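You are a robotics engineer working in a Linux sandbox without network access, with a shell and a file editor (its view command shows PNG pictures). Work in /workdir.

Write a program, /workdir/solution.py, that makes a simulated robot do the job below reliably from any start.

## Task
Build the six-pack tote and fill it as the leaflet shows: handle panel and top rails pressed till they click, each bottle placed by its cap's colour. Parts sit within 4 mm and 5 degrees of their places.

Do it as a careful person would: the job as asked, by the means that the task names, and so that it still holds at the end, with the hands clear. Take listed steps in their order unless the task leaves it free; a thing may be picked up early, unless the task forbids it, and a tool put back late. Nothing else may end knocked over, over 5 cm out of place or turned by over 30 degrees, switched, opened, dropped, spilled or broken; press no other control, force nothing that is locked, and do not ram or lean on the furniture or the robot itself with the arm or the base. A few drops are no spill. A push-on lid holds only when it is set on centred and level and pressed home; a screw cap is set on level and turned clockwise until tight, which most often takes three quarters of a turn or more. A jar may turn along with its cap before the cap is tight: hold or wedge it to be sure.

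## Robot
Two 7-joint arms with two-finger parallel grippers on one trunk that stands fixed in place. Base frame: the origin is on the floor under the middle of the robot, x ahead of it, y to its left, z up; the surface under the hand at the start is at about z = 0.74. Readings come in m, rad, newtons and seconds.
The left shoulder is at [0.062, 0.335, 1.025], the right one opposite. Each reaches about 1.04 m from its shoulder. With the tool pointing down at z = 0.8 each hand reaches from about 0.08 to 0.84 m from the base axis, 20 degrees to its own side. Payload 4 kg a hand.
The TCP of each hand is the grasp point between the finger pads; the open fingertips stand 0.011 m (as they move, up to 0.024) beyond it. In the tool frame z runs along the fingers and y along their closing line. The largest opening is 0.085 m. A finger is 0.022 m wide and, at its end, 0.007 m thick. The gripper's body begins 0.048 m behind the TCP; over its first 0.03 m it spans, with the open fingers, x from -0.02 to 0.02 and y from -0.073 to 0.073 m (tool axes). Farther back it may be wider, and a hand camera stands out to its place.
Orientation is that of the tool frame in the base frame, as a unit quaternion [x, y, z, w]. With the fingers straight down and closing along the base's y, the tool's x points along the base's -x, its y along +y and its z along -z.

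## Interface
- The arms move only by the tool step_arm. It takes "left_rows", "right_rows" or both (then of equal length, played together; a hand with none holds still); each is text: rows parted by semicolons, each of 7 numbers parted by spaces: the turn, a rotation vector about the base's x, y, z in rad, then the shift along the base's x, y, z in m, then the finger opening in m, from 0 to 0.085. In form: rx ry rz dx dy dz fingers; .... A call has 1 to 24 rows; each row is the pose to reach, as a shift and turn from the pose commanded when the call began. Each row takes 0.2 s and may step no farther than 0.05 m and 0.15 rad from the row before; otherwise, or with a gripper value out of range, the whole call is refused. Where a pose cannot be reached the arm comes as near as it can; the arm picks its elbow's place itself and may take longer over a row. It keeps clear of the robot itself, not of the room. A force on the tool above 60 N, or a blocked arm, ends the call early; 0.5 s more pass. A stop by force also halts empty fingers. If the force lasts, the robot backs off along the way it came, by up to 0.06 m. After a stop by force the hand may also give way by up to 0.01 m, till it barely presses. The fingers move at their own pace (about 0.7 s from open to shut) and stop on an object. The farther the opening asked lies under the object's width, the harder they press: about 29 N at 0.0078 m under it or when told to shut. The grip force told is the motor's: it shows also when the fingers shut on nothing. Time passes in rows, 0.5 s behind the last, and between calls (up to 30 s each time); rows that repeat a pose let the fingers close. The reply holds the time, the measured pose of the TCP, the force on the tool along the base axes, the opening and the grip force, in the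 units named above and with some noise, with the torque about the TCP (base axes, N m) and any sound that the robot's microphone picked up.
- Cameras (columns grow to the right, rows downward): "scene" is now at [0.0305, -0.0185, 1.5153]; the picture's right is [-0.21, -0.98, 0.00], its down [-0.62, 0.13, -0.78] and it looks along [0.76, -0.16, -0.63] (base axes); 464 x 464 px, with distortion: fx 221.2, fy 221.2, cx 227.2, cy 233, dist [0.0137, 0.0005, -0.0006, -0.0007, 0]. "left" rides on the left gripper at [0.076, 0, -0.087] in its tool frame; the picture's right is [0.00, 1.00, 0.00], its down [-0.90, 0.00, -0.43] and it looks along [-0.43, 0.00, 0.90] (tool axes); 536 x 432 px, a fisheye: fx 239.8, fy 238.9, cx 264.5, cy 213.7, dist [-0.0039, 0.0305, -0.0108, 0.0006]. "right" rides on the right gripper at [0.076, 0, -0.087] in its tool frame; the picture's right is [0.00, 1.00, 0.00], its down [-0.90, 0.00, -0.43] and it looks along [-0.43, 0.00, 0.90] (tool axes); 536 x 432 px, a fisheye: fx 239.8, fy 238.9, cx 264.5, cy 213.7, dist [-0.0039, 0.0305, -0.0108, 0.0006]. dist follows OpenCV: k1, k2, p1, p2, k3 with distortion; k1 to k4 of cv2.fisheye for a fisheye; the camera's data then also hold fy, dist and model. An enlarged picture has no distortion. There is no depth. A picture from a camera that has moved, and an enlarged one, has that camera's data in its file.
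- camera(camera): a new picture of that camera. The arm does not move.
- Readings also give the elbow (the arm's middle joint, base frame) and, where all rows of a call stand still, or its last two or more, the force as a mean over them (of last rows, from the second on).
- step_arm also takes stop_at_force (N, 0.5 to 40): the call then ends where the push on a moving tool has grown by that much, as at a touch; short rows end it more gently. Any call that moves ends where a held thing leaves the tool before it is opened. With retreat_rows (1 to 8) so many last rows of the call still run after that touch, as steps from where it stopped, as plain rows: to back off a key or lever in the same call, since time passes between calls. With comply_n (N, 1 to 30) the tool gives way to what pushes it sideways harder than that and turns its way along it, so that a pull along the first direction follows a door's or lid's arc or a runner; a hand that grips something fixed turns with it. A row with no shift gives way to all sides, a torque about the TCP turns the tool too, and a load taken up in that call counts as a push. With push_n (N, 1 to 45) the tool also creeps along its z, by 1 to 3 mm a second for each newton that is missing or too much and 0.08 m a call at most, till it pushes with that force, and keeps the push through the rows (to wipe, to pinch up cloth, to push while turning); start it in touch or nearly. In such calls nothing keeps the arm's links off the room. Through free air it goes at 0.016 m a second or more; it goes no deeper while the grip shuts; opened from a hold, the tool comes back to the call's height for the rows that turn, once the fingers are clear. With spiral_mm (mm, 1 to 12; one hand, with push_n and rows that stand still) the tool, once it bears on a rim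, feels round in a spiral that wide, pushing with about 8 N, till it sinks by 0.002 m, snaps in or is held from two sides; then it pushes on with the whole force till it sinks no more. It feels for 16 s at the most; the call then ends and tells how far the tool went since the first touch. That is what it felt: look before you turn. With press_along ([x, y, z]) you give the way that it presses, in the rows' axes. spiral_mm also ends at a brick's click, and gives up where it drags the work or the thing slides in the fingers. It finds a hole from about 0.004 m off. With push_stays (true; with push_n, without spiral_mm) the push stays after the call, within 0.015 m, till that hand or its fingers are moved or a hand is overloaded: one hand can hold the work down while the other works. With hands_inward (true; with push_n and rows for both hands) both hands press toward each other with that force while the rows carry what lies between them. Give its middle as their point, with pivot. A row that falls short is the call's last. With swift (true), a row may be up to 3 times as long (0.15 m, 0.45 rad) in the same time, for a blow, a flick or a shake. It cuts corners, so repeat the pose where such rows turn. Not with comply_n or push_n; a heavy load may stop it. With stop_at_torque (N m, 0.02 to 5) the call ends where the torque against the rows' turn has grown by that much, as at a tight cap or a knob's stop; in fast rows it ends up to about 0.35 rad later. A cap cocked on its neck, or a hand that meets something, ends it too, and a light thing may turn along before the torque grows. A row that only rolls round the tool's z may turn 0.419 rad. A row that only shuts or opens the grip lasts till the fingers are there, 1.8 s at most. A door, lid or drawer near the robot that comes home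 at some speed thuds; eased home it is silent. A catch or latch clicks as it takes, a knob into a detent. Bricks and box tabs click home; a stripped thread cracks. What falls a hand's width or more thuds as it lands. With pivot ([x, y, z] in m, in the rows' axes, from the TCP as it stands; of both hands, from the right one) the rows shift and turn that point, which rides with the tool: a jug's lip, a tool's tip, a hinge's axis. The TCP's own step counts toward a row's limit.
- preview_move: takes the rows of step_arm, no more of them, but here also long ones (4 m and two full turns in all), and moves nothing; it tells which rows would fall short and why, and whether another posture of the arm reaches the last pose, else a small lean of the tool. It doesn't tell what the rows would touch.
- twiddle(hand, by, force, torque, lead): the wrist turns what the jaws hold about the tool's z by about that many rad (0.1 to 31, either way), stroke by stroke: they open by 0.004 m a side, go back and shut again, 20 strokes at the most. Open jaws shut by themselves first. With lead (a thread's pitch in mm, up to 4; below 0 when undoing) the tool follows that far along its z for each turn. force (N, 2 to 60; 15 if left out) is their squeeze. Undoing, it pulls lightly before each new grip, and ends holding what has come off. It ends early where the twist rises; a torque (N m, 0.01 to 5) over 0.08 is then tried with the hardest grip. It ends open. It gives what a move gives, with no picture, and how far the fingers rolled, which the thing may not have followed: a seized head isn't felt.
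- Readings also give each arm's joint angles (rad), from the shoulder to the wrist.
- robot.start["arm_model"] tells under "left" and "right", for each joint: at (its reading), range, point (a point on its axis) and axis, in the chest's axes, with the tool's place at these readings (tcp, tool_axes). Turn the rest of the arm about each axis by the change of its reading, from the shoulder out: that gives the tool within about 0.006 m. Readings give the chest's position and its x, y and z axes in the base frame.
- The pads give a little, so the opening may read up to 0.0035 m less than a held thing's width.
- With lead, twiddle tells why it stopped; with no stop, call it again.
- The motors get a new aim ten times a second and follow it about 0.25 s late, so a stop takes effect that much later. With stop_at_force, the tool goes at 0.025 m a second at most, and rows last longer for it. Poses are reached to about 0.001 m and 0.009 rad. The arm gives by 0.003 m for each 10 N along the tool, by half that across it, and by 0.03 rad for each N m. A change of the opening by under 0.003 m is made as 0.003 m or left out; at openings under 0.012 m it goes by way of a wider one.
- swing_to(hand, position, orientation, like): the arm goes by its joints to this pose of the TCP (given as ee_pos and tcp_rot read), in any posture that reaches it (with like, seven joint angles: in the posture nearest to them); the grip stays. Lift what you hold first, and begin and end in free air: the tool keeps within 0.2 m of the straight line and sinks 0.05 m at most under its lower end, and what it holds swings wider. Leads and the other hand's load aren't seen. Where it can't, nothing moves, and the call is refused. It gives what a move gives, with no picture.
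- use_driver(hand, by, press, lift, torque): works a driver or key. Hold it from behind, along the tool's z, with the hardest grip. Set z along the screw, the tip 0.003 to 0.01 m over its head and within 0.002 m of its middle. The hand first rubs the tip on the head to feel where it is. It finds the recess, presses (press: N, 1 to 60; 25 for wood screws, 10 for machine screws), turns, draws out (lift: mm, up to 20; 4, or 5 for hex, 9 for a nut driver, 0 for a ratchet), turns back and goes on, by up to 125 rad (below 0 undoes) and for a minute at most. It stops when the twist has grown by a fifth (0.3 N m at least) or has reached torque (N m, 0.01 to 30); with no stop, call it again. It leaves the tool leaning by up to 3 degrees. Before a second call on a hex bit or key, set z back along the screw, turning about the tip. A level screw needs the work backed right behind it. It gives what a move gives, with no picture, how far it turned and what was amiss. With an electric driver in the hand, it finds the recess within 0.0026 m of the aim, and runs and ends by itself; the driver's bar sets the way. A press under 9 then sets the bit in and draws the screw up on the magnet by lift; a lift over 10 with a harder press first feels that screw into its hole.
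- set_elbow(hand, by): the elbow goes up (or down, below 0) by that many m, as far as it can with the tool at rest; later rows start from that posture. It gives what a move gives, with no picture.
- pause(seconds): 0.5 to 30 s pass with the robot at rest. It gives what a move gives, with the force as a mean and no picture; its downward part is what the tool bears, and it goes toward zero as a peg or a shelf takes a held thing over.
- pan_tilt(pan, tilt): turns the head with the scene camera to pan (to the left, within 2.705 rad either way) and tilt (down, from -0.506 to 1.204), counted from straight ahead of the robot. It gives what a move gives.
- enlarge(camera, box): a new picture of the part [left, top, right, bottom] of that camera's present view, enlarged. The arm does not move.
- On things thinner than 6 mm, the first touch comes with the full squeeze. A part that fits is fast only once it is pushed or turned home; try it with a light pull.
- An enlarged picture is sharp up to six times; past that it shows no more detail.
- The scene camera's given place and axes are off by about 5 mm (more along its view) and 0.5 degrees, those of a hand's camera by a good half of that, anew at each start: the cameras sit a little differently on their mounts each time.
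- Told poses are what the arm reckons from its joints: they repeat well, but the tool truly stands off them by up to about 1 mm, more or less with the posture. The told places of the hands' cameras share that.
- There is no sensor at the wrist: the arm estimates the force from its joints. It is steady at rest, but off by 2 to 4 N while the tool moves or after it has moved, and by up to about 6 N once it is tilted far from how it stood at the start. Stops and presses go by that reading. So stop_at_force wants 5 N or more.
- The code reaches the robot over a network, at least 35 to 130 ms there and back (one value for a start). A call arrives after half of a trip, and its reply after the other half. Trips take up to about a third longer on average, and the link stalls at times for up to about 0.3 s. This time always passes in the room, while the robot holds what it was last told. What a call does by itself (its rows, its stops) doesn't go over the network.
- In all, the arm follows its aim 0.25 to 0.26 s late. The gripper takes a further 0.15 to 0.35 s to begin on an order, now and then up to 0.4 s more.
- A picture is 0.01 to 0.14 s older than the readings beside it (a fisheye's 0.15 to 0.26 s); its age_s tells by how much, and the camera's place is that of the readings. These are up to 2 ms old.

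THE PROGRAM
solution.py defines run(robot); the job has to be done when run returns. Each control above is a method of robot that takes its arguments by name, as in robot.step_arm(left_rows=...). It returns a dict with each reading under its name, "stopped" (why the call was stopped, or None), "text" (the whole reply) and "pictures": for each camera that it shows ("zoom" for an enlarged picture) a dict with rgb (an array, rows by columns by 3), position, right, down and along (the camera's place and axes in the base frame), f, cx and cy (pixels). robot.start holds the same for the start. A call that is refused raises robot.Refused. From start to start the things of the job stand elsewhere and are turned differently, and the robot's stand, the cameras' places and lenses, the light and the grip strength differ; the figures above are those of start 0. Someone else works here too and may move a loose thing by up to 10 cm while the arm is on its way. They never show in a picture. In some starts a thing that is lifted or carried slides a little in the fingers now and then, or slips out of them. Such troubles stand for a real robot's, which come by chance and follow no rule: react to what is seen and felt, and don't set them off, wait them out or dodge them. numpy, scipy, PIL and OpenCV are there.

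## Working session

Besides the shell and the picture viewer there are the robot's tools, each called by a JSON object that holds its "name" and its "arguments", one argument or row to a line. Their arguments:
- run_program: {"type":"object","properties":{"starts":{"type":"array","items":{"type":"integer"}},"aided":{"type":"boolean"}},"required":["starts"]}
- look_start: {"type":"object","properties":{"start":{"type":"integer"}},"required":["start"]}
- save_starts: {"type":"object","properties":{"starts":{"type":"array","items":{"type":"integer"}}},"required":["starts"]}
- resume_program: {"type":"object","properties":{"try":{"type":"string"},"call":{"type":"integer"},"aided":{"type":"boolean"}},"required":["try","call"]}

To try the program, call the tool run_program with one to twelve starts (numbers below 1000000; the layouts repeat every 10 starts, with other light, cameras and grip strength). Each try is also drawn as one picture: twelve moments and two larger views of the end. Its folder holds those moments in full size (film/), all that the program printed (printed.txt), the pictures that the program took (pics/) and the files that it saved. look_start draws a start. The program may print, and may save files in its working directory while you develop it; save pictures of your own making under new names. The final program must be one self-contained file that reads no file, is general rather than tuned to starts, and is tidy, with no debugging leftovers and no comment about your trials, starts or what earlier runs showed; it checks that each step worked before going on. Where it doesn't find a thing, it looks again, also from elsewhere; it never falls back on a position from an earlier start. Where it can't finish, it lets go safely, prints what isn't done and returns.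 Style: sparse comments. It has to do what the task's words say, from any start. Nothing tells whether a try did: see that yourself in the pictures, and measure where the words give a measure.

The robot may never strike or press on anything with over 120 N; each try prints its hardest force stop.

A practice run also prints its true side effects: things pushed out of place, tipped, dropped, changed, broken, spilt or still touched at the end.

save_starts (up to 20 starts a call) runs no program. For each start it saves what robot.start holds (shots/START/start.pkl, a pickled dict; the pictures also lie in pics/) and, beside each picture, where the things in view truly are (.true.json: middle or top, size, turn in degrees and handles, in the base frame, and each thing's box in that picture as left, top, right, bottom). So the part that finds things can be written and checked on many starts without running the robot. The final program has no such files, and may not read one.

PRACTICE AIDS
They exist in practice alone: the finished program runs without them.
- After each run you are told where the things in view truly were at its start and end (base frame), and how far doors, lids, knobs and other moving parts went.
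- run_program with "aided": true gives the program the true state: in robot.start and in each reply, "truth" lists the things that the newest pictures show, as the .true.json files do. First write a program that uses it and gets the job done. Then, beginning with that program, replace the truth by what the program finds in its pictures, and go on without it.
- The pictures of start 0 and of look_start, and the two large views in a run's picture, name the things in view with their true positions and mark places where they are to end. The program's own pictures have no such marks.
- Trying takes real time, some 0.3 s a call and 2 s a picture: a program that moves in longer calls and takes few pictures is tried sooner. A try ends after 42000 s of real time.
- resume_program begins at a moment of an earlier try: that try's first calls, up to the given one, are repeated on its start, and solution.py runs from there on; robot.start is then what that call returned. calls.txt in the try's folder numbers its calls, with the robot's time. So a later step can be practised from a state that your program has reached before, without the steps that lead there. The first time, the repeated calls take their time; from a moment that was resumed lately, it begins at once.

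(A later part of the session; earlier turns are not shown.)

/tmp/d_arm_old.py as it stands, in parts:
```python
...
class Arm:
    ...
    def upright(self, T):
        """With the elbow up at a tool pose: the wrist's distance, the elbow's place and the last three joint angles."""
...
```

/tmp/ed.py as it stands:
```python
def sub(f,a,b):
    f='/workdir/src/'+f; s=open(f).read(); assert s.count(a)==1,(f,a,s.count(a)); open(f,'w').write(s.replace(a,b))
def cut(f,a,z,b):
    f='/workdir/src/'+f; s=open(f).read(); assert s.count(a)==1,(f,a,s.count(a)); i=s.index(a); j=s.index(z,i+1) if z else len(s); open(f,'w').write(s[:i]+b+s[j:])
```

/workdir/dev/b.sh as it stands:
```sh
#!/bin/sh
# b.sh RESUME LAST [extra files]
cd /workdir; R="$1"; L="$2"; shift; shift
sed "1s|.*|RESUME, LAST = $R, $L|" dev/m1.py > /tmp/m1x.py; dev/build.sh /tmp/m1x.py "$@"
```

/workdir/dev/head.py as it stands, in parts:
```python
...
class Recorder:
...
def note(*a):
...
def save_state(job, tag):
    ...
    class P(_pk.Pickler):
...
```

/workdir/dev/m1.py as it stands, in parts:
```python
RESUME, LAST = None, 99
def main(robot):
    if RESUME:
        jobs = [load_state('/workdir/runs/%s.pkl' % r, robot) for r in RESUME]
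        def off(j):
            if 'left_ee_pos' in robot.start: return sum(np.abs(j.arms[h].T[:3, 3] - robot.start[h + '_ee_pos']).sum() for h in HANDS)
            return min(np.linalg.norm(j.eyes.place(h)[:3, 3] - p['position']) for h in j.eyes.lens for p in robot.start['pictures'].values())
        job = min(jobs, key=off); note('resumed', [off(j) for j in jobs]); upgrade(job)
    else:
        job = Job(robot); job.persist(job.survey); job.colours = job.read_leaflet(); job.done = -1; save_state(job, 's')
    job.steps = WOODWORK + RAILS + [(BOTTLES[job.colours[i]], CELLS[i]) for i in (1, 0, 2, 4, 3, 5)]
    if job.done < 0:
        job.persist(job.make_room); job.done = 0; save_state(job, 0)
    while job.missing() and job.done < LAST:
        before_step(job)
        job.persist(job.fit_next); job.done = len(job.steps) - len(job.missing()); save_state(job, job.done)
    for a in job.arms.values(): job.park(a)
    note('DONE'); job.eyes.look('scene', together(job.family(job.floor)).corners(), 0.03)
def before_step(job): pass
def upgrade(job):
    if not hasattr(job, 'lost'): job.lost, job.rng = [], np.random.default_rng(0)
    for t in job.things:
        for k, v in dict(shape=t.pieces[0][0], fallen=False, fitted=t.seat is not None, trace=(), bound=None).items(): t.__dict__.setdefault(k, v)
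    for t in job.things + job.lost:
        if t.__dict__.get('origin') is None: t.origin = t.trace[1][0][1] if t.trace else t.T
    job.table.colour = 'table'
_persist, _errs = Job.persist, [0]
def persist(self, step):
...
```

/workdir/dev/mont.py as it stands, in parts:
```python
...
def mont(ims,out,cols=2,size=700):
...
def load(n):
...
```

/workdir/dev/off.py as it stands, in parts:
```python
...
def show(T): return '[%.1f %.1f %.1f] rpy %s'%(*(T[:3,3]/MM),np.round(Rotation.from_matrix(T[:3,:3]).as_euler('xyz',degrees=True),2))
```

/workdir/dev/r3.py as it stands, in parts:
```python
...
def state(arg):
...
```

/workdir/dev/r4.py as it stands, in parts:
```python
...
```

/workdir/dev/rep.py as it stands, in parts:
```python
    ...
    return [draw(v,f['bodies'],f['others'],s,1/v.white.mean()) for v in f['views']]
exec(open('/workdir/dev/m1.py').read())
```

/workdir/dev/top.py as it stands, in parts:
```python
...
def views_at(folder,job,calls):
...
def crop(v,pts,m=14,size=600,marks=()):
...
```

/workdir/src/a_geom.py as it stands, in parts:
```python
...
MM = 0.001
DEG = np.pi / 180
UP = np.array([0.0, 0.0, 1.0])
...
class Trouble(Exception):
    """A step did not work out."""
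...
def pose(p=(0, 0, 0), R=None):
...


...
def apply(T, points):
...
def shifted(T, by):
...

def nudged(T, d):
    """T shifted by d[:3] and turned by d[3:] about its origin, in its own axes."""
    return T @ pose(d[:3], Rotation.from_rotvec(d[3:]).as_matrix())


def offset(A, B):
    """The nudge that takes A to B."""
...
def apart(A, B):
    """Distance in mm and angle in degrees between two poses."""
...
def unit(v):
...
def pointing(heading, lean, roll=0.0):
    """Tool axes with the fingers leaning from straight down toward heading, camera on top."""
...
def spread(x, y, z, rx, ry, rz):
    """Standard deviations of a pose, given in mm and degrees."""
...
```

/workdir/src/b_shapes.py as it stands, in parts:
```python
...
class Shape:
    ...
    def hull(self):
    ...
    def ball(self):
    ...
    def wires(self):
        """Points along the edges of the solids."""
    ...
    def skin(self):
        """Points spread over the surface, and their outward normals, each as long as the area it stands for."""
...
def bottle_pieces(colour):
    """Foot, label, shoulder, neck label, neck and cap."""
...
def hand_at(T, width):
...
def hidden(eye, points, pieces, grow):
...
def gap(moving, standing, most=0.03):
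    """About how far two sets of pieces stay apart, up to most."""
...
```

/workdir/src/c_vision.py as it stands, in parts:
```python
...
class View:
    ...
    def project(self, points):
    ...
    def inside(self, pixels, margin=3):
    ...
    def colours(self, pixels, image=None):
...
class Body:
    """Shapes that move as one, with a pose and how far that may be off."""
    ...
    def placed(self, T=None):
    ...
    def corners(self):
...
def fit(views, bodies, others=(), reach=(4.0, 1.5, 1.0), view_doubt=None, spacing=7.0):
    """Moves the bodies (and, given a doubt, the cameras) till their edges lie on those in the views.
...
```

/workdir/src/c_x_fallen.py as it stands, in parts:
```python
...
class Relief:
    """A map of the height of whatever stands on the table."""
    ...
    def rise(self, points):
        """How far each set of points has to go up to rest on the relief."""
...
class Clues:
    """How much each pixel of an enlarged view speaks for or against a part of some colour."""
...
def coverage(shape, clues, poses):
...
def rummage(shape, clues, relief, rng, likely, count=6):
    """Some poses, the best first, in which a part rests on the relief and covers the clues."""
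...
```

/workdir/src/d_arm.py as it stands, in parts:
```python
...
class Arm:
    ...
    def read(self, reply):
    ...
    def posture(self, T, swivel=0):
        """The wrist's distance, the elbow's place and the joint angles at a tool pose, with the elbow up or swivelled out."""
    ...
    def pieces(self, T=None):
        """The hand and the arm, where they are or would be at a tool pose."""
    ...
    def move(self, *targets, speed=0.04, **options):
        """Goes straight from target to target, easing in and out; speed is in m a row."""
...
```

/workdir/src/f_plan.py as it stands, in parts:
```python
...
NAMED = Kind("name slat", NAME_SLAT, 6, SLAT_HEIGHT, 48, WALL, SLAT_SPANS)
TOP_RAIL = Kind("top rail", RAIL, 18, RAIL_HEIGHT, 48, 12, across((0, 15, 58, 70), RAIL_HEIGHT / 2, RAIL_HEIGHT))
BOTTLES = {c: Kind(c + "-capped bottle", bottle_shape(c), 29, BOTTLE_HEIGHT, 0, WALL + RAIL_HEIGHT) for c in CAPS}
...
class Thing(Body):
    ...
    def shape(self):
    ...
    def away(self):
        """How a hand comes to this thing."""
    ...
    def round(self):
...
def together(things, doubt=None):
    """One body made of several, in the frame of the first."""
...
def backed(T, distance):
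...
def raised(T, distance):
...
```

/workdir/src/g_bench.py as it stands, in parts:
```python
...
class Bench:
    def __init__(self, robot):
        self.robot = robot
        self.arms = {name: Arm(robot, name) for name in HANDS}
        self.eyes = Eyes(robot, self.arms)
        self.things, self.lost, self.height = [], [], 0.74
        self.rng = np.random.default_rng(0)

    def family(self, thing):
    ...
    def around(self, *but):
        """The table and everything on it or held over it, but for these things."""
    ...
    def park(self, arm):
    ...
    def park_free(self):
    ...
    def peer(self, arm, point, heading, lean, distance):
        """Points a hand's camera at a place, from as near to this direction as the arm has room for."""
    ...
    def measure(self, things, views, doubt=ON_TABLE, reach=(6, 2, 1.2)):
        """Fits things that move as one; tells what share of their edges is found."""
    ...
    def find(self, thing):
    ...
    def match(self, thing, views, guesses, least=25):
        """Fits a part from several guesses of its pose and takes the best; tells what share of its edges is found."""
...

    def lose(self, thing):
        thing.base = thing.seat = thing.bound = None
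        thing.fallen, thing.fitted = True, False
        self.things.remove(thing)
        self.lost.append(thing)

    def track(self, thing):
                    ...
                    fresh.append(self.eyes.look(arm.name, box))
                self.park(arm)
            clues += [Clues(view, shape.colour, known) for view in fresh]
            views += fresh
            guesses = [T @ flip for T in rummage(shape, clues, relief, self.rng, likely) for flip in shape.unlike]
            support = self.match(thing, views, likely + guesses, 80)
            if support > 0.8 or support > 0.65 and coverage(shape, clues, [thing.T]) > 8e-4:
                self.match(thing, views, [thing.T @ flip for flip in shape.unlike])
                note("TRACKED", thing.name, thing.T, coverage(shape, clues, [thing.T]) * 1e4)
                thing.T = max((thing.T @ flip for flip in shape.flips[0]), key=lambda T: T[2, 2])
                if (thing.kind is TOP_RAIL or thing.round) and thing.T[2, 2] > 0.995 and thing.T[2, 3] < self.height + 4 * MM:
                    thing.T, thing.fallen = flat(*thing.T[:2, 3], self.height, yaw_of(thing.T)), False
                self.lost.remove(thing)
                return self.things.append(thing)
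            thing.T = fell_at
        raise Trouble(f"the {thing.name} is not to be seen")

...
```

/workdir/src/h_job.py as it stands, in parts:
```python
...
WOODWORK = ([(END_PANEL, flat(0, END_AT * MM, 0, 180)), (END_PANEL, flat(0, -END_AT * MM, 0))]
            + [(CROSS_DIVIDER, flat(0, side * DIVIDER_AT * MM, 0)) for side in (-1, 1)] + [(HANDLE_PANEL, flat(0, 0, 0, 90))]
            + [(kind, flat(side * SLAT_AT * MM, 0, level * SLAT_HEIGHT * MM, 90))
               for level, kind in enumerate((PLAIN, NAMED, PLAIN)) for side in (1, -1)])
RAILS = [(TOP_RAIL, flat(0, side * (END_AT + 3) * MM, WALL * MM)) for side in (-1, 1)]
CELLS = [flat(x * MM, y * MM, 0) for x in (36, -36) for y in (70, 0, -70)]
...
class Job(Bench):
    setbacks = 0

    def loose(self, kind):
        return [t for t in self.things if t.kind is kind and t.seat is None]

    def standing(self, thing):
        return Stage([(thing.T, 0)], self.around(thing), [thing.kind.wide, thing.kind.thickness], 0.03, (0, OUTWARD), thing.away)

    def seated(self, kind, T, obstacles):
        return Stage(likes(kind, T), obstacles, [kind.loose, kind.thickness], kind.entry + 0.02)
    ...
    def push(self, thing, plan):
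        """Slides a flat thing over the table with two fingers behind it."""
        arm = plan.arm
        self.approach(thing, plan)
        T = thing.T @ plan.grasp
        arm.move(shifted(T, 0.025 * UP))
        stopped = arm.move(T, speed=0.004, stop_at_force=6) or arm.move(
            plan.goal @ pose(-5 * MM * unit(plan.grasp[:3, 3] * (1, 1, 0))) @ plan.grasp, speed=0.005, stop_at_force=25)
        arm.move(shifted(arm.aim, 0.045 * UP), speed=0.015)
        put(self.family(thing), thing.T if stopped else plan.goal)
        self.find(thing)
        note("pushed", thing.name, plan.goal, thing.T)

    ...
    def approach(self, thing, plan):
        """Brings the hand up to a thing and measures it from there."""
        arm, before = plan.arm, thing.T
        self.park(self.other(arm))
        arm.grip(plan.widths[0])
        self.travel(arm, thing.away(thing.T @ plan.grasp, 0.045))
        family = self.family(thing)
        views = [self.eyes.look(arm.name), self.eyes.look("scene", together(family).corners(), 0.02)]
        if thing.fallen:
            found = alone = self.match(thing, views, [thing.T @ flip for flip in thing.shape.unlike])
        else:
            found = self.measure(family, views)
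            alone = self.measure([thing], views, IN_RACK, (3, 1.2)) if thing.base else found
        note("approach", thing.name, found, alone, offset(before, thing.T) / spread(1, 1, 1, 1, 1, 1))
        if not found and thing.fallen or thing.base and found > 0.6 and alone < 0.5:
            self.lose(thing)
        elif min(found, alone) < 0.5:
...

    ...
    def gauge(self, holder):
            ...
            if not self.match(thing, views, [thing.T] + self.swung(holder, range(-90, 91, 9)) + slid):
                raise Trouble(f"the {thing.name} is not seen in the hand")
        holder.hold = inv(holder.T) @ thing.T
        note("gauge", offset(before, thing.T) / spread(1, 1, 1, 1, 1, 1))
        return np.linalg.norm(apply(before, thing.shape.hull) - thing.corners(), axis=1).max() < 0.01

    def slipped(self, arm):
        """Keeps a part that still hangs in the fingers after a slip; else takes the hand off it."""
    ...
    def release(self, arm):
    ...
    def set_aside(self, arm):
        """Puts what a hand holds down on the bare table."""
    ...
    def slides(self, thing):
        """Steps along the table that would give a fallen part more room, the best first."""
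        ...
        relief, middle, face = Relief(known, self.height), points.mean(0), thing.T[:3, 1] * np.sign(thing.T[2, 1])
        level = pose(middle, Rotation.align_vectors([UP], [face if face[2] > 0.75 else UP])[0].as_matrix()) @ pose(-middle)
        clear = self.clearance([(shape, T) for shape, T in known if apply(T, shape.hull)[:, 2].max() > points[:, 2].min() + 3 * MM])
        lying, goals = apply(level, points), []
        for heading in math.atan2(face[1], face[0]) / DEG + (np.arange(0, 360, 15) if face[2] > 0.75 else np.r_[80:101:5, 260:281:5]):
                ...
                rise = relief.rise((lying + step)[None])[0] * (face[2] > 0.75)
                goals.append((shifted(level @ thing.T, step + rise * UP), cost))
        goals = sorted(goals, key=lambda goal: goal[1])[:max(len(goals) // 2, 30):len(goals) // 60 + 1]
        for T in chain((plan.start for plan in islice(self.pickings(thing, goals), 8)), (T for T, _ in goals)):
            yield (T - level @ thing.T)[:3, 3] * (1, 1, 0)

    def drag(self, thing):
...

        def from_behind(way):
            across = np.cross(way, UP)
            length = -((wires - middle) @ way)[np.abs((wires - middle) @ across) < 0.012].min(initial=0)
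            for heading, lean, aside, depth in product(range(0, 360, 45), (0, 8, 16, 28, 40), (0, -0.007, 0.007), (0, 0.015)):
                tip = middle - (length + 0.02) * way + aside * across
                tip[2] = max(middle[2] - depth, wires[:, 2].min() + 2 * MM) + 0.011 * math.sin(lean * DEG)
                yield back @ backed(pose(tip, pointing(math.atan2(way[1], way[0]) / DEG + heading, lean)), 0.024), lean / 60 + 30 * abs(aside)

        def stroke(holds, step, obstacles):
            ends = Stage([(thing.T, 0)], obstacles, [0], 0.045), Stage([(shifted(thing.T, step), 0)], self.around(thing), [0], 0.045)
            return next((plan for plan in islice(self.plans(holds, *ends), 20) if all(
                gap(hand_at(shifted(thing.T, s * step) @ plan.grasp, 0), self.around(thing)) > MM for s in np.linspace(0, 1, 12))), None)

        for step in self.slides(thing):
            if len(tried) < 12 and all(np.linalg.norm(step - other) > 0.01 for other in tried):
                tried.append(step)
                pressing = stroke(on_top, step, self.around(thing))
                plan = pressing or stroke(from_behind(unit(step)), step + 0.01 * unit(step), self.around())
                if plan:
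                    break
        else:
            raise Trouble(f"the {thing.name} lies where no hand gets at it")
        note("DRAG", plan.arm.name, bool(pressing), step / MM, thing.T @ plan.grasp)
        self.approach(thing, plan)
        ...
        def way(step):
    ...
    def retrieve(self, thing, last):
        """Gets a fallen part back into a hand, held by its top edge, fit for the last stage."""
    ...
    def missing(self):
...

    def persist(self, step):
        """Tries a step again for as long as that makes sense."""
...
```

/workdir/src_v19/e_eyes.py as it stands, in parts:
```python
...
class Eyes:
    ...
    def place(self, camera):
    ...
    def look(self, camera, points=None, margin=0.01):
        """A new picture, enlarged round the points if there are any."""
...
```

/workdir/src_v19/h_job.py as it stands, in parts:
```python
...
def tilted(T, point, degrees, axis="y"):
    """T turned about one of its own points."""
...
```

View /tmp/m.png

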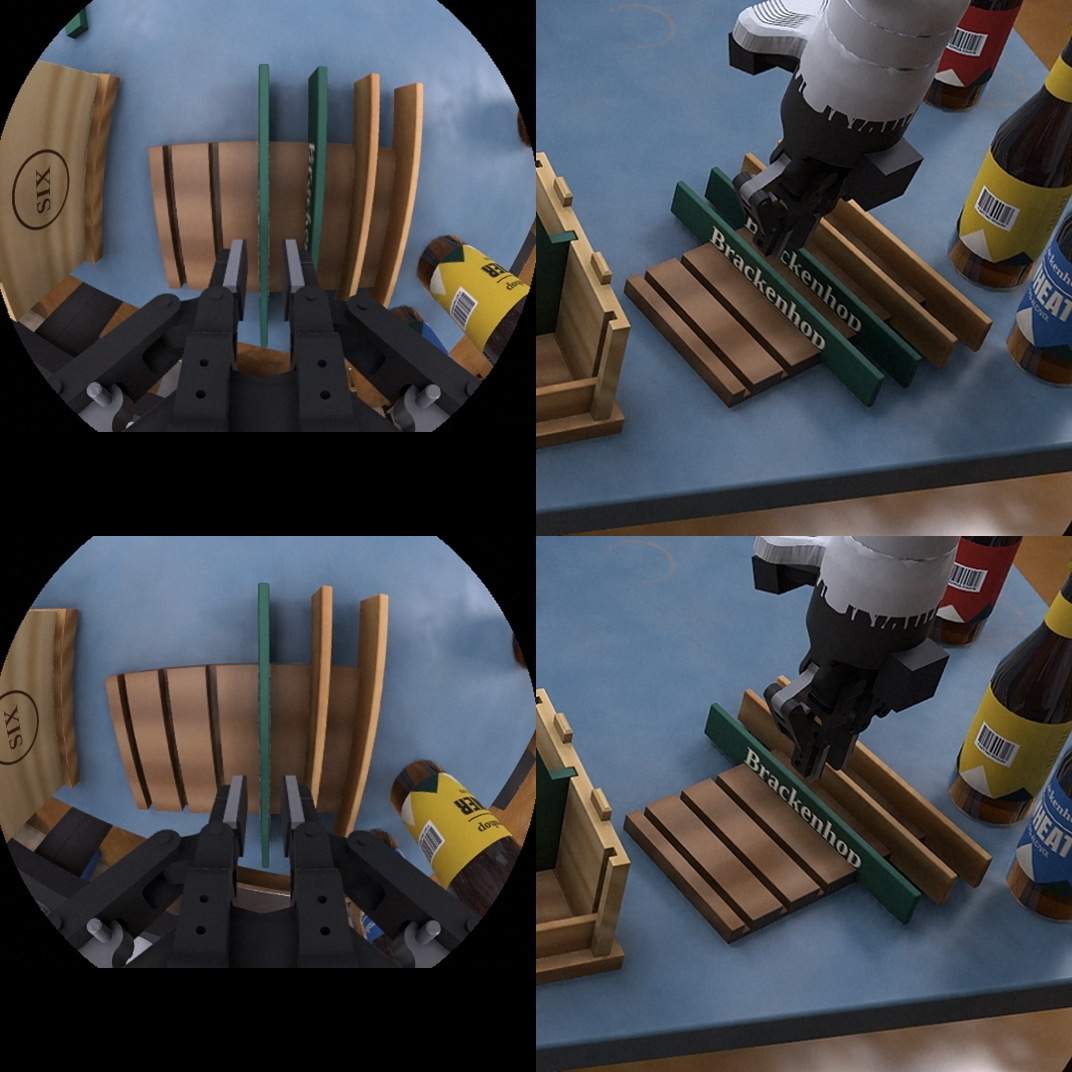

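```bash
cd /workdir && cat > /tmp/v.py <<'EOF'
exec(open('/workdir/dev/r3.py').read())
ims=[]
for arg in sys.argv[1:]:
    F,job,call,r=state(arg); upgrade(job)
    pics=[i+1 for i in range(call-60,call) if i>=0 and r.all[i][2]['pictures']][-3:]
    th=[t for t in job.things+job.lost if t.fallen] or job.things[:1]
    for v in views_at(F,job,pics): ims.append(crop(v,np.vstack([t.corners() for t in th]),50,500,[apply(t.T,t.shape.hull) for t in th]))
    for t in th: print(arg,t.name,show(t.T))
mont(ims,'/tmp/m.png',3,380)
EOF
python3 /tmp/v.py 023_start67:t1 023_start65:t7; grep -n "STATE" runs/023_start6[35]/notes.txt | grep "STATE t"
```

```text
023_start67:t1 divider [687.2 54.0 769.4] rpy [15.82  0.06 14.45]
023_start65:t7 divider [648.1 -107.1 757.9] rpy [90.33 -0.03 -0.61]
runs/023_start63/notes.txt:274: 357  609 STATE t1
runs/023_start63/notes.txt:302: 382  676 STATE t2
runs/023_start63/notes.txt:349: 433  863 STATE t3
runs/023_start63/notes.txt:376: 457  920 STATE t4
runs/023_start63/notes.txt:404: 481  977 STATE t5
runs/023_start65/notes.txt:70: 305  521 STATE t1
runs/023_start65/notes.txt:83: 331  587 STATE t2
runs/023_start65/notes.txt:97: 363  688 STATE t3
runs/023_start65/notes.txt:110: 388  753 STATE t4
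runs/023_start65/notes.txt:124: 413  810 STATE t5
runs/023_start65/notes.txt:137: 440  869 STATE t6
runs/023_start65/notes.txt:150: 465  922 STATE t7
```

View /tmp/m.png

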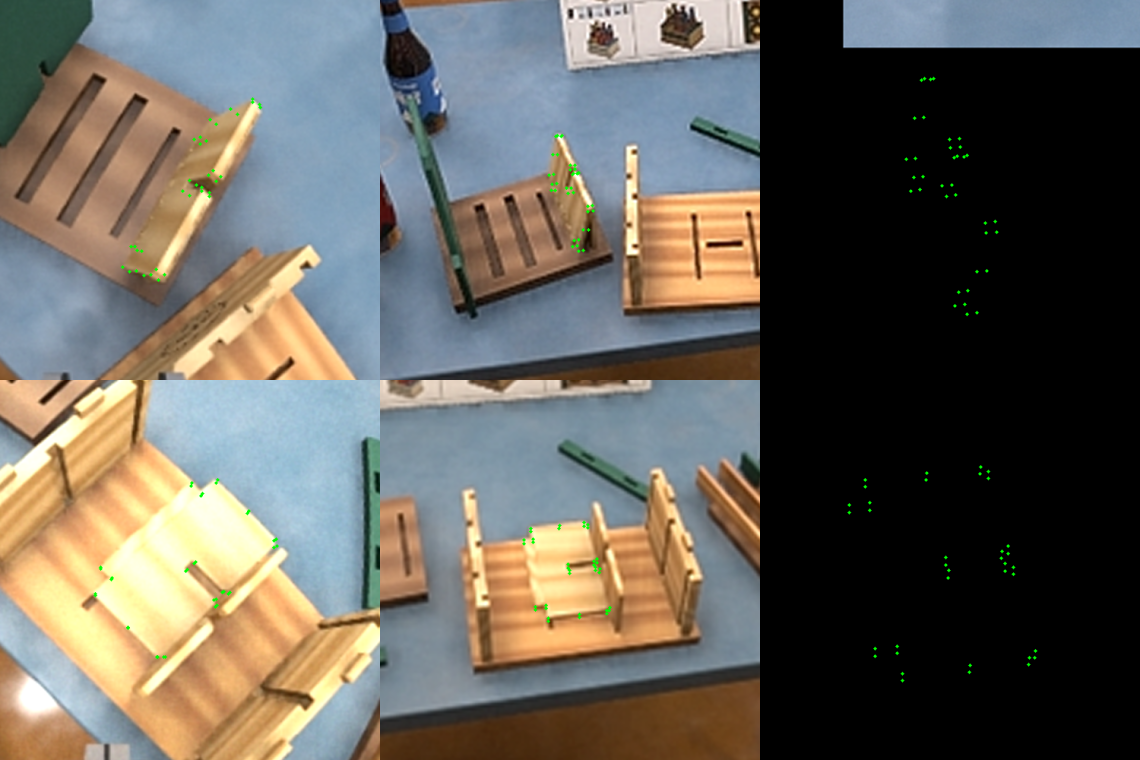

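```bash
cd /workdir && cat > /tmp/e3.py <<'EOF'
exec(open('/tmp/ed.py').read())
cut('h_job.py','        def from_behind(way):','        def stroke(holds','''        def from_behind(way):
            across = np.cross(way, UP)
            for aside, height in product(np.arange(-3, 4) * 0.007, {max(middle[2] - depth, wires[:, 2].min() + 2 * MM) for depth in (0, 0.014, 0.028)}):
                met = wires[(np.abs((wires - middle) @ across - aside) < 0.009) & (wires[:, 2] > height + MM)]
                tip = middle + (((met - middle) @ way).min(initial=0) - 0.02) * way + aside * across
                for heading, lean in product(range(0, 360, 45), (0, 8, 16, 28, 40)) if len(met) else ():
                    tip[2] = height + 0.011 * math.sin(lean * DEG)
                    T = backed(pose(tip, pointing(math.atan2(way[1], way[0]) / DEG + heading, lean)), 0.024)
                    if gap(hand_at(shifted(T, 0.025 * way), 0)[:1], thing.placed(), 0) < -2 * MM:
                        yield back @ T, lean / 60 + 30 * abs(aside)

''')
cut('h_job.py','        for step in self.slides(thing):','        note("DRAG"','''        for step in self.slides(thing):
            if len(tried) < 12 and all(np.linalg.norm(step - other) > 0.01 for other in tried):
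                tried.append(step)
        strokes = chain(((stroke(from_behind(unit(step)), step + 0.01 * unit(step), self.around()), step, False) for step in tried),
                        ((stroke(on_top, step, self.around(thing)), step, True) for step in tried))
        plan, step, pressing = next((option for option in strokes if option[0]), (None,) * 3)
        if not plan:
            raise Trouble(f"the {thing.name} lies where no hand gets at it")
''')
EOF
python3 /tmp/e3.py; python3 dev/r4.py 023_start67:t1 023_start65:t1 023_start63:t1 023_start65:t7
```

```text
 271    0 options []
 271    0 DRAG left False [-119.64   -9.27    0.  ] [768.5 78.0 824.2|180.00 -16.00 -40.57]
023_start67:t1 divider [687.2 54.0 769.4] rpy [15.82  0.06 14.45] 3.9 s
 305    0 options []
 305    0 DRAG right True [-59.99  -1.12   0.  ] [638.2 -127.7 783.4|180.00 0.00 60.00]
023_start65:t1 divider [637.7 -93.3 756.5] rpy [ -90.2     0.2  -179.05] 10.8 s
 357    0 options []
 357    0 DRAG right False [-55.69  22.32  -0.  ] [718.5 -161.4 783.8|180.00 0.00 68.16]
023_start63:t1 divider [631.0 -103.8 760.0] rpy [-90.44  -0.37 178.5 ] 6.0 s
 465    0 options [1.46]
 465    0 PICK right 1.51 70.00 [713.7 -142.9 772.5|-179.67 -0.03 -0.61]
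023_start65:t7 divider [648.1 -107.1 757.9] rpy [90.33 -0.03 -0.61] 1.7 s
```

```bash
cd /workdir && cat > /tmp/e3.py <<'EOF'
exec(open('/tmp/ed.py').read())
sub('h_job.py','''            for aside, height in product(np.arange(-3, 4) * 0.007, {max(middle[2] - depth, wires[:, 2].min() + 2 * MM) for depth in (0, 0.014, 0.028)}):''',
'''            heights = {max(middle[2] - depth * MM, wires[:, 2].min() + least * MM) for depth, least in ((0, 3.5), (14, 2), (28, 2))}
            for aside, height in product(np.arange(-3, 4) * 0.007, heights):''')
sub('h_job.py','yield back @ T, lean / 60 + 30 * abs(aside)','yield back @ T, lean / 60 + 30 * abs(aside) + 10 * (height - min(heights))')
EOF
python3 /tmp/e3.py; cat > /tmp/t2.py <<'EOF'
exec(open('/workdir/dev/r3.py').read())
F,job,call,r=state('023_start65:t1'); upgrade(job); thing=[t for t in job.things if t.fallen][0]
print(show(job.floor.T), thing.corners().min(0), thing.corners().max(0), [ (t.name,show(t.T)) for t in job.family(job.floor)])
for s in islice(job.slides(thing),12): print(s/MM)
EOF
python3 /tmp/t2.py;  python3 dev/r4.py 023_start65:t1
```

```text
[617.4 -144.0 755.8] rpy [ 0.1   0.01 -0.61] [ 0.57 -0.16  0.75] [ 0.71 -0.08  0.76] [('floor', '[617.4 -144.0 755.8] rpy [ 0.1   0.01 -0.61]'), ('divider', '[617.1 -179.0 755.8] rpy [ 0.1   0.01 -0.61]'), ('end panel', '[618.6 -36.0 756.0] rpy [ -0.1   -0.01 179.39]'), ('end panel', '[616.3 -252.0 755.6] rpy [ 0.1   0.01 -0.61]')]
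[-59.99  -1.12   0.  ]
[-58.24  14.44   0.  ]
[-59.99  -1.12   0.  ]
[-58.24  14.44   0.  ]
[-58.24  14.44   0.  ]
[-59.99  -1.12   0.  ]
[-58.24  14.44   0.  ]
[-59.99  -1.12   0.  ]
[20.81 21.61  0.  ]
[14.51 26.26  0.  ]
[ 7.22 29.12  0.  ]
[-0.56 29.99  0.  ]
 305    0 options []
 305    0 DRAG right True [-59.99  -1.12   0.  ] [638.2 -127.7 783.4|180.00 0.00 60.00]
023_start65:t1 divider [637.7 -93.3 756.5] rpy [ -90.2     0.2  -179.05] 11.6 s
```

```bash
cd /workdir && cat > /tmp/e3.py <<'EOF'
exec(open('/tmp/ed.py').read())
sub('g_bench.py','''    def lose(self, thing):''','''    def settle(self, thing, views):
        """Takes a part that is found nearly flat on a level top to lie exactly on it."""
        T = levelled(thing.T, thing.shape.ball[0])
        points = apply(T, thing.shape.skin[0] * (0.95, 0, 1))
        depths = Relief(self.around(thing), self.height).rise(points[:, None]) + thing.shape.hull[:, 1].max()
        if abs(thing.T[2, 1]) > 0.998 and abs(depths.max()) < 4 * MM and np.median(depths) > depths.max() - MM and not thing.round:
            thing.T = raised(T, depths.max())
            self.measure([thing], views, spread(2, 0.2, 2, 0.1, 1, 0.1), (2, 1.2))

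    def lose(self, thing):''')
sub('g_bench.py','''                note("TRACKED",''','''                self.settle(thing, views)
                note("TRACKED",''')
sub('h_job.py','''            found = alone = self.match(thing, views, [thing.T @ flip for flip in thing.shape.unlike])
''','''            found = alone = self.match(thing, views, [thing.T @ flip for flip in thing.shape.unlike])
            self.settle(thing, views)
''')
sub('a_geom.py','''def nudged(T, d):''','''def levelled(T, point):
    """T turned about one of its own points till its y stands upright."""
    turning = Rotation.align_vectors([UP], [T[:3, 1] * math.copysign(1, T[2, 1])])[0].as_matrix()
    return pose(apply(T, point), turning @ T[:3, :3]) @ pose(-point)


def nudged(T, d):''')
sub('h_job.py','''        level = pose(middle, Rotation.align_vectors([UP], [face if face[2] > 0.75 else UP])[0].as_matrix()) @ pose(-middle)
''','''        level = levelled(thing.T, thing.shape.skin[0].mean(0)) if face[2] > 0.75 else thing.T
''')
sub('h_job.py','lying, goals = apply(level, points), []','lying, goals = apply(level, thing.shape.skin[0]), []')
sub('h_job.py','goals.append((shifted(level @ thing.T, step + rise * UP), cost))','goals.append((shifted(level, step + rise * UP), cost))')
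sub('h_job.py','yield (T - level @ thing.T)[:3, 3] * (1, 1, 0)','yield (T - level)[:3, 3] * (1, 1, 0)')
sub('h_job.py','''        self.approach(thing, plan)
        arm, T = plan.arm, thing.T @ plan.grasp
        arm.move(raised(T, 0.012), speed=0.005, stop_at_force=8)''','''        self.approach(thing, plan)
        arm, T = plan.arm, thing.T @ plan.grasp
        arm.move(raised(T, 0.012), speed=0.005, stop_at_force=8)''')
EOF
python3 /tmp/e3.py; cat > /tmp/t2.py <<'EOF'
exec(open('/workdir/dev/r3.py').read())
class Stop(Exception): pass
for arg in sys.argv[1:]:
    F,job,call,r=state(arg); upgrade(job); thing=[t for t in job.things if t.fallen][0]
    pics=[i+1 for i in range(call-40,call) if r.all[i][2]['pictures']][-4:-1]
    vs=views_at(F,job,pics); print(show(thing.T),[v.camera for v in vs]); job.settle(thing,vs); print(show(thing.T))
    for a in job.arms.values(): a.T=a.aim=a.rest; a.elbow=a.posture(a.T)[1]
    kind,seat=job.missing()[0]
    def stop(*a,**k): raise Stop()
    job.review=lambda:None; job.approach=stop; t0=time.time()
    try: job.retrieve(thing, job.seated(thing.kind, job.floor.T@seat, job.around(thing)))
    except Stop: pass
    print(time.time()-t0)
EOF
python3 /tmp/t2.py 023_start65:t1 023_start63:t1 023_start65:t7 023_start61:t2; grep "STATE t" runs/023_start61/notes.txt
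```

```text
[637.7 -93.3 756.5] rpy [ -90.2     0.2  -179.05] ['left', 'right', 'scene']
[636.5 -93.9 758.9] rpy [ -90.01   -0.01 -179.07]
   0    0 options []
   0    0 DRAG right False [-43.45  11.71   0.  ] [724.9 -150.9 784.6|180.00 -8.00 74.92]
7.36627197265625
[631.0 -103.8 760.0] rpy [-90.44  -0.37 178.5 ] ['scene', 'left', 'right']
[630.9 -103.6 759.8] rpy [-90.01  -0.03 178.55]
   0    0 options []
   0    0 DRAG right False [-55.49  22.82   0.  ] [718.1 -162.0 784.2|180.00 0.00 67.65]
6.148301362991333
[648.1 -107.1 757.9] rpy [90.33 -0.03 -0.61] ['left', 'right', 'scene']
[648.1 -107.1 757.9] rpy [90.33 -0.03 -0.61]
   0    0 options [1.46]
   0    0 PICK right 1.51 70.00 [713.7 -142.9 772.5|-179.67 -0.03 -0.61]
1.8806586265563965
[658.1 27.8 775.3] rpy [  0.24  19.64 -32.12] ['scene', 'left', 'right']
[658.1 27.8 775.3] rpy [  0.24  19.64 -32.12]
   0    0 DIRECT left -0.67
0.4625203609466553
 233  386 STATE t1
 362  597 STATE t2
 390  652 STATE t3
```

```bash
cd /workdir && cat > /tmp/e3.py <<'EOF'
exec(open('/tmp/ed.py').read())
sub('g_bench.py','''        points = apply(T, thing.shape.skin[0] * (0.95, 0, 1))
        depths''','''        points = apply(T, (thing.shape.skin[0] - thing.shape.ball[0]) * (0.9, 0, 0.85) + thing.shape.ball[0])
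        depths''')
EOF
python3 /tmp/e3.py; cat > /tmp/t3.py <<'EOF'
exec(open('/workdir/dev/r3.py').read())
ims=[];P=[]
for run in ('019_start31','019_start34','019_start35','019_start36','022_start51'):
    F='/workdir/runs/'+run
    tags=[t for t in ('9','11') if os.path.exists(F+'/state_%s.pkl'%t)]
    for tag in tags:
        F,job,call,r=state(run+':'+tag); upgrade(job)
        pics=[i+1 for i in range(call-6,call) if r.all[i][2]['pictures']][-3:]
        for v in views_at(F,job,pics):
            for t in job.things:
                if t.kind is NAMED:
                    side=np.sign(apply(inv(t.T),v.T[:3,3])[1])
                    g=np.array([[(x*side*-1,3*side,z) for x in np.arange(-70,70,.5)] for z in np.arange(34,-2,-.5)])*MM
                    p=apply(t.T,g); hid=hidden(v.T[:3,3],p.reshape(-1,3),job.around(t)+v.blockers,-.5*MM).mean()
                    if hid<.25 and v.inside(v.project(p)).mean()>.9:
                        rgb=v.colours(v.project(p))/v.white
                        im=np.clip(rgb[...,::-1]*1.3,0,255).astype(np.uint8); ims.append(im)
                        P.append(rgb[:,:,0].mean(1)); print(run,tag,v.camera,round(hid,2),np.round(P[-1][::4]).astype(int))
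mont(ims[:18],'/tmp/m.png',3,330)
EOF
python3 /tmp/t3.py
```

```text
019_start31 9 left 0.12 [43 37 26 20 23 31 39 49 59 66 68 67 62 52 41 38 44 57]
019_start31 9 right 0.0 [44 44 45 45 45 45 45 46 46 46 47 47 47 47 48 48 48 48]
019_start31 11 scene 0.0 [60 34 14 14 19 24 27 53 53 53 51 53 44 17 16 15 23 62]
019_start31 11 left 0.04 [69 68 67 67 66 66 65 65 65 65 66 68 70 72 73 75 77 79]
019_start31 11 right 0.0 [100 101 101 102 103 104 104 105 106 106 107 108 108 109 109 110 110 111]
019_start34 9 scene 0.08 [34 34 19 10 11 17 20 26 48 47 47 45 50 33 17 20 19 38]
019_start34 9 left 0.02 [41 35 25 17 17 22 30 42 53 58 59 57 52 40 29 27 39 57]
019_start34 9 right 0.0 [53 53 53 53 54 54 54 54 55 55 55 56 56 57 57 57 58 58]
019_start34 11 left 0.18 [56 49 40 34 33 37 44 54 61 65 66 65 61 54 48 47 53 62]
019_start34 11 right 0.0 [57 58 58 58 59 59 59 60 60 60 61 61 61 62 62 62 62 62]
019_start35 9 left 0.01 [30 21 17 19 25 34 44 51 54 54 51 43 32 26 29 41 54 63]
019_start35 9 right 0.0 [49 49 49 49 49 49 49 49 49 49 49 49 49 49 49 49 49 49]
019_start35 11 left 0.18 [46 37 32 33 39 47 56 62 65 65 63 58 53 51 54 61 68 72]
019_start35 11 right 0.0 [48 48 48 48 47 47 47 47 47 47 46 46 46 46 46 46 46 46]
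019_start36 9 scene 0.0 [37 34 18 14 17 23 25 40 57 53 54 53 56 29 17 17 19 52]
019_start36 9 left 0.23 [65 62 60 59 59 61 64 68 73 76 80 82 84 85 86 85 85 84]
019_start36 9 right 0.0 [40 40 40 40 40 40 40 40 40 40 40 40 40 40 40 40 40 40]
019_start36 11 left 0.2 [66 61 51 42 38 40 46 55 64 70 72 71 67 59 52 50 55 65]
```

View /tmp/m.png

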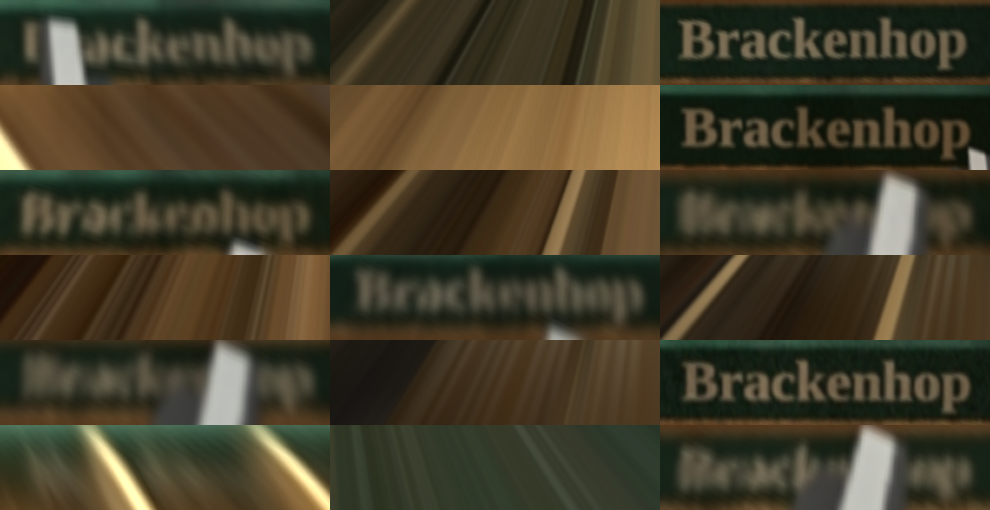

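```bash
cd /workdir && cat > /tmp/e3.py <<'EOF'
exec(open('/tmp/ed.py').read())
sub('g_bench.py','''    def lose(self, thing):''','''    def read_name(self, slat, views):
        """Turns the pose of a name slat over if its lettering, whose small letters lie below the middle, is upside down."""
        upright = 0
        for view in views:
            eye = apply(inv(slat.T), view.T[:3, 3])
            rows = apply(slat.T, np.array([[(x, 3 * np.sign(eye[1]), 16 + side * z) for x in range(-60, 61, 2) for z in (4.5, 6)]
                                           for side in (-1, 1)]) * MM)
            shown = np.all([view.inside(view.project(row)) & ~hidden(view.T[:3, 3], row, self.around(slat) + view.blockers, MM)
                            for row in rows], 0)
            low, high = (view.colours(view.project(rows))[..., 0] * shown).sum(1) + 300
            upright += (low - high) / (low + high) * max(abs(unit(eye)[1]) - 0.3, 0)
        note("lettering", upright)
        if upright < -0.03:
            slat.T = tilted(slat.T, slat.shape.ball[0], 180)

    def lose(self, thing):''')
sub('g_bench.py','''                if (thing.kind is TOP_RAIL or thing.round) and''','''                if thing.kind is NAMED:
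                    self.read_name(thing, views)
                if (thing.kind is TOP_RAIL or thing.round) and''')
sub('h_job.py','''                raise Trouble(f"the {thing.name} is not seen in the hand")
''','''                raise Trouble(f"the {thing.name} is not seen in the hand")
        if thing.kind is NAMED and thing.fallen:
            self.read_name(thing, views)
''')
cut('h_job.py','    def persist(self, step):',None,'''    def inspect(self):
        """With the hands clear, looks the tote over from all sides for anything that is out of its place."""
        self.park_free()
        self.find(self.floor)
        tote = self.family(self.floor)
        views = [self.eyes.look("scene", together(tote).corners())]
        for arm in self.arms.values():
            with suppress(Trouble):
                self.peer(arm, raised(self.floor.T, 0.1)[:3, 3], -70 * arm.side, 40, 0.26)
                views.append(self.eyes.look(arm.name))
            self.park(arm)
        self.measure(tote, views)
        for thing in tote[1:]:
            body = Body(thing.pieces, thing.T, spread(2, 2, 2, 1, 1, 0.001 if thing.round else 1))
            fit(views, [body], self.around(thing), (6, 2, 1.2), spacing=4)
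            note("final", thing.name, body.support, body.seen, offset(thing.T, body.T) / spread(1, 1, 1, 1, 1, 1))
            if body.seen > 60 and (body.support < 0.35 or body.support > 0.7 and apart(body.T, thing.T)[0] > 4):
                thing.fitted = False

    def persist(self, step):
        """Tries a step again for as long as that makes sense."""
        for self.setbacks in range(16):
            try:
                if isinstance(self.trouble, Dropped):
                    arm, self.trouble = self.trouble.arm, None
                    self.slipped(arm)
                return step()
            except (Trouble, self.robot.Refused) as trouble:
                note("AGAIN", trouble)
                self.trouble = trouble
        raise self.trouble

    def prepare(self):
        self.persist(self.survey)
        colours = self.persist(self.read_leaflet)
        self.steps = WOODWORK + RAILS + [(BOTTLES[colours[i]], CELLS[i]) for i in (1, 0, 2, 4, 3, 5)]
        self.persist(self.make_room)

    def build(self):
        for _ in range(2 * len(self.steps)):
            self.persist(self.fit_next)
            if not self.missing():
                self.persist(self.inspect)
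            if not self.missing():
                return
        raise Trouble("parts keep coming out of their places")

    def let_go(self):
        """Puts down what is still in a hand, and takes the hands away."""
        for arm in self.arms.values():
            with suppress(Trouble, self.robot.Refused):
                if arm.load:
                    self.set_aside(arm)
            with suppress(Trouble, self.robot.Refused):
                if arm.load:
                    arm.move(raised(arm.aim, self.height - arm.load.corners()[:, 2].min()), speed=0.004, stop_at_force=6)
                    self.release(arm)
            arm.load = None
            with suppress(Trouble, self.robot.Refused):
                self.park(arm)


def run(robot):
    job = Job(robot)
    try:
        job.prepare()
        job.build()
        print("The tote is built and filled.")
    except (Trouble, robot.Refused) as trouble:
        print(f"Stopped, as {trouble}. Not in place:", ", ".join(kind.name for kind, _ in job.missing()) or "all parts")
    finally:
        job.let_go()
''')
sub('h_job.py','''    setbacks = 0
''','''    def __init__(self, robot):
        super().__init__(robot)
        self.steps, self.setbacks, self.trouble = [], 0, None
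''')
EOF
python3 /tmp/e3.py
python3 - <<'EOF'
s=open('/workdir/dev/m1.py').read()
a=s.index("    else:\n        job = Job(robot)"); b=s.index("def before_step")
s=s[:a]+'''    else:
        job = Job(robot); job.prepare(); job.done = 0; save_state(job, 0)
    while job.missing() and job.done < LAST:
        before_step(job)
        job.persist(job.fit_next); job.done = len(job.steps) - len(job.missing()); save_state(job, job.done)
        if not job.missing(): job.persist(job.inspect)
    job.let_go()
    note('DONE'); job.eyes.look('scene', together(job.family(job.floor)).corners(), 0.03)
'''+s[b:]
s=s.replace("    job.table.colour = 'table'\n","    job.table.colour = 'table'; job.trouble = None\n    for t in job.things + job.lost: t.__dict__.pop('shape', None)\n")
s=s.replace("dict(shape=t.pieces[0][0], fallen=False","dict(fallen=False")
open('/workdir/dev/m1.py','w').write(s)
EOF
dev/b.sh None 99; cat > /tmp/t3.py <<'EOF'
exec(open('/workdir/dev/r3.py').read())
for run in ('019_start31','019_start34','019_start36'):
    F,job,call,r=state(run+':11'); upgrade(job)
    pics=[i+1 for i in range(call-6,call) if r.all[i][2]['pictures']][-3:]
    vs=views_at(F,job,pics)
    for t in job.things:
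        if t.kind is NAMED:
            job.read_name(t,vs); t.T=tilted(t.T,t.shape.ball[0],180,'x'); job.read_name(t,vs); print(t.T[2,2])
# bottle tracking on a standing bottle, from stored pictures
F,job,call,r=state('019_start31:13'); upgrade(job)
pics=[i+1 for i in range(call,call+30) if r.all[i][2]['pictures']]
vs=views_at(F,job,pics); print([v.camera for v in vs])
for b in [t for t in job.things if t.round][:6]:
    b.pieces=bottle_pieces(b.shape.colour)
    known=job.around(b); t0=time.time()
    cl=[Clues(vs[0],b.shape.colour,known)]
    R=rummage(b.shape,cl,Relief(known,job.height),job.rng,[shifted(b.T,(.1,.2,0))])
    print(b.name,show(b.T),'\n  ',show(R[0]),coverage(b.shape,cl,R)*1e4,time.time()-t0)
    job.match(b,vs[:1],R)
EOF
python3 /tmp/t3.py
```

```text
   0    0 lettering -0.00
   0    0 lettering 0.00
-0.9999994286303199
   0    0 lettering 0.03
   0    0 lettering -0.04
0.9999994286303199
   0    0 lettering 0.11
   0    0 lettering -0.12
0.9999924879833983
   0    0 lettering 0.00
   0    0 lettering 0.00
-0.9999924879833983
   0    0 lettering 0.00
   0    0 lettering 0.00
-0.9999910306887839
   0    0 lettering 0.08
   0    0 lettering -0.09
0.9999910306887839
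['scene', 'scene', 'left', 'scene', 'scene', 'left', 'right', 'scene', 'left', 'right']
yellow-capped bottle [569.0 322.2 739.8] rpy [ 0.06  0.03 -0.27] 
   [573.7 326.5 740.9] rpy [  -0.4     2.63 -153.29] [45.2  45.17 41.67 40.55 35.04 35.14] 3.75648832321167
   0    0 match yellow-capped bottle 0.95 146 [73. 72. 71. 71. 28.] 0 [570.8 324.1 853.6|-0.31 0.31 -153.28]
red-capped bottle [860.7 -667.6 739.7] rpy [ 0.01 -0.02 -0.27] 
   [747.0 -606.1 904.7] rpy [151.53 -38.28  18.23] [6.62 6.6  6.16 5.86 6.15 6.11] 3.4284260272979736
   0    0 match red-capped bottle 0.98 49 [26. 23. 17. 16. 12.] 4 [839.4 -649.3 815.2|-125.82 -17.77 -103.19]
blue-capped bottle [897.2 360.2 739.9] rpy [ 0.01  0.01 -0.27] 
   [805.2 337.5 832.5] rpy [154.    65.7  165.37] [7.22 7.43 7.21 7.22 7.27 6.98] 3.486220121383667
   0    0 match blue-capped bottle 0.91 58 [27. 27. 25. 25. 24.] 3 [918.4 367.7 779.5|-118.17 -33.81 -52.78]
yellow-capped bottle [662.8 -603.1 739.8] rpy [ 0.04 -0.03 -0.27] 
   [664.3 -602.1 742.1] rpy [ -0.92  -5.51 137.19] [19.74 18.66 15.54 13.97 13.68 13.39] 2.935123920440674
   0    0 match yellow-capped bottle 0.92 145 [70. 68.  6.  3.  3.] 0 [669.2 -606.8 849.5|-0.33 -0.54 137.13]
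red-capped bottle [690.2 313.8 739.8] rpy [ 0.01  0.   -0.27] 
   [705.6 320.6 741.8] rpy [-0.41 -4.92 27.15] [20.85  8.75  8.41  8.9   8.02  7.29] 2.7778055667877197
   0    0 match red-capped bottle 0.95 145 [72. 28. 22. 19. 14.] 0 [694.1 316.2 851.6|0.03 0.09 27.13]
blue-capped bottle [573.2 -602.6 739.7] rpy [ 0.01 -0.03 -0.27] 
   [522.2 -494.0 906.9] rpy [135.37  -7.59  14.47] [8.73 7.65 7.53 6.06 5.71 5.8 ] 2.8581161499023438
   0    0 match blue-capped bottle 0.78 58 [19.  9.  6.  5.  3.] 5 [563.0 -575.5 815.1|-132.70 -24.10 -133.52]
```

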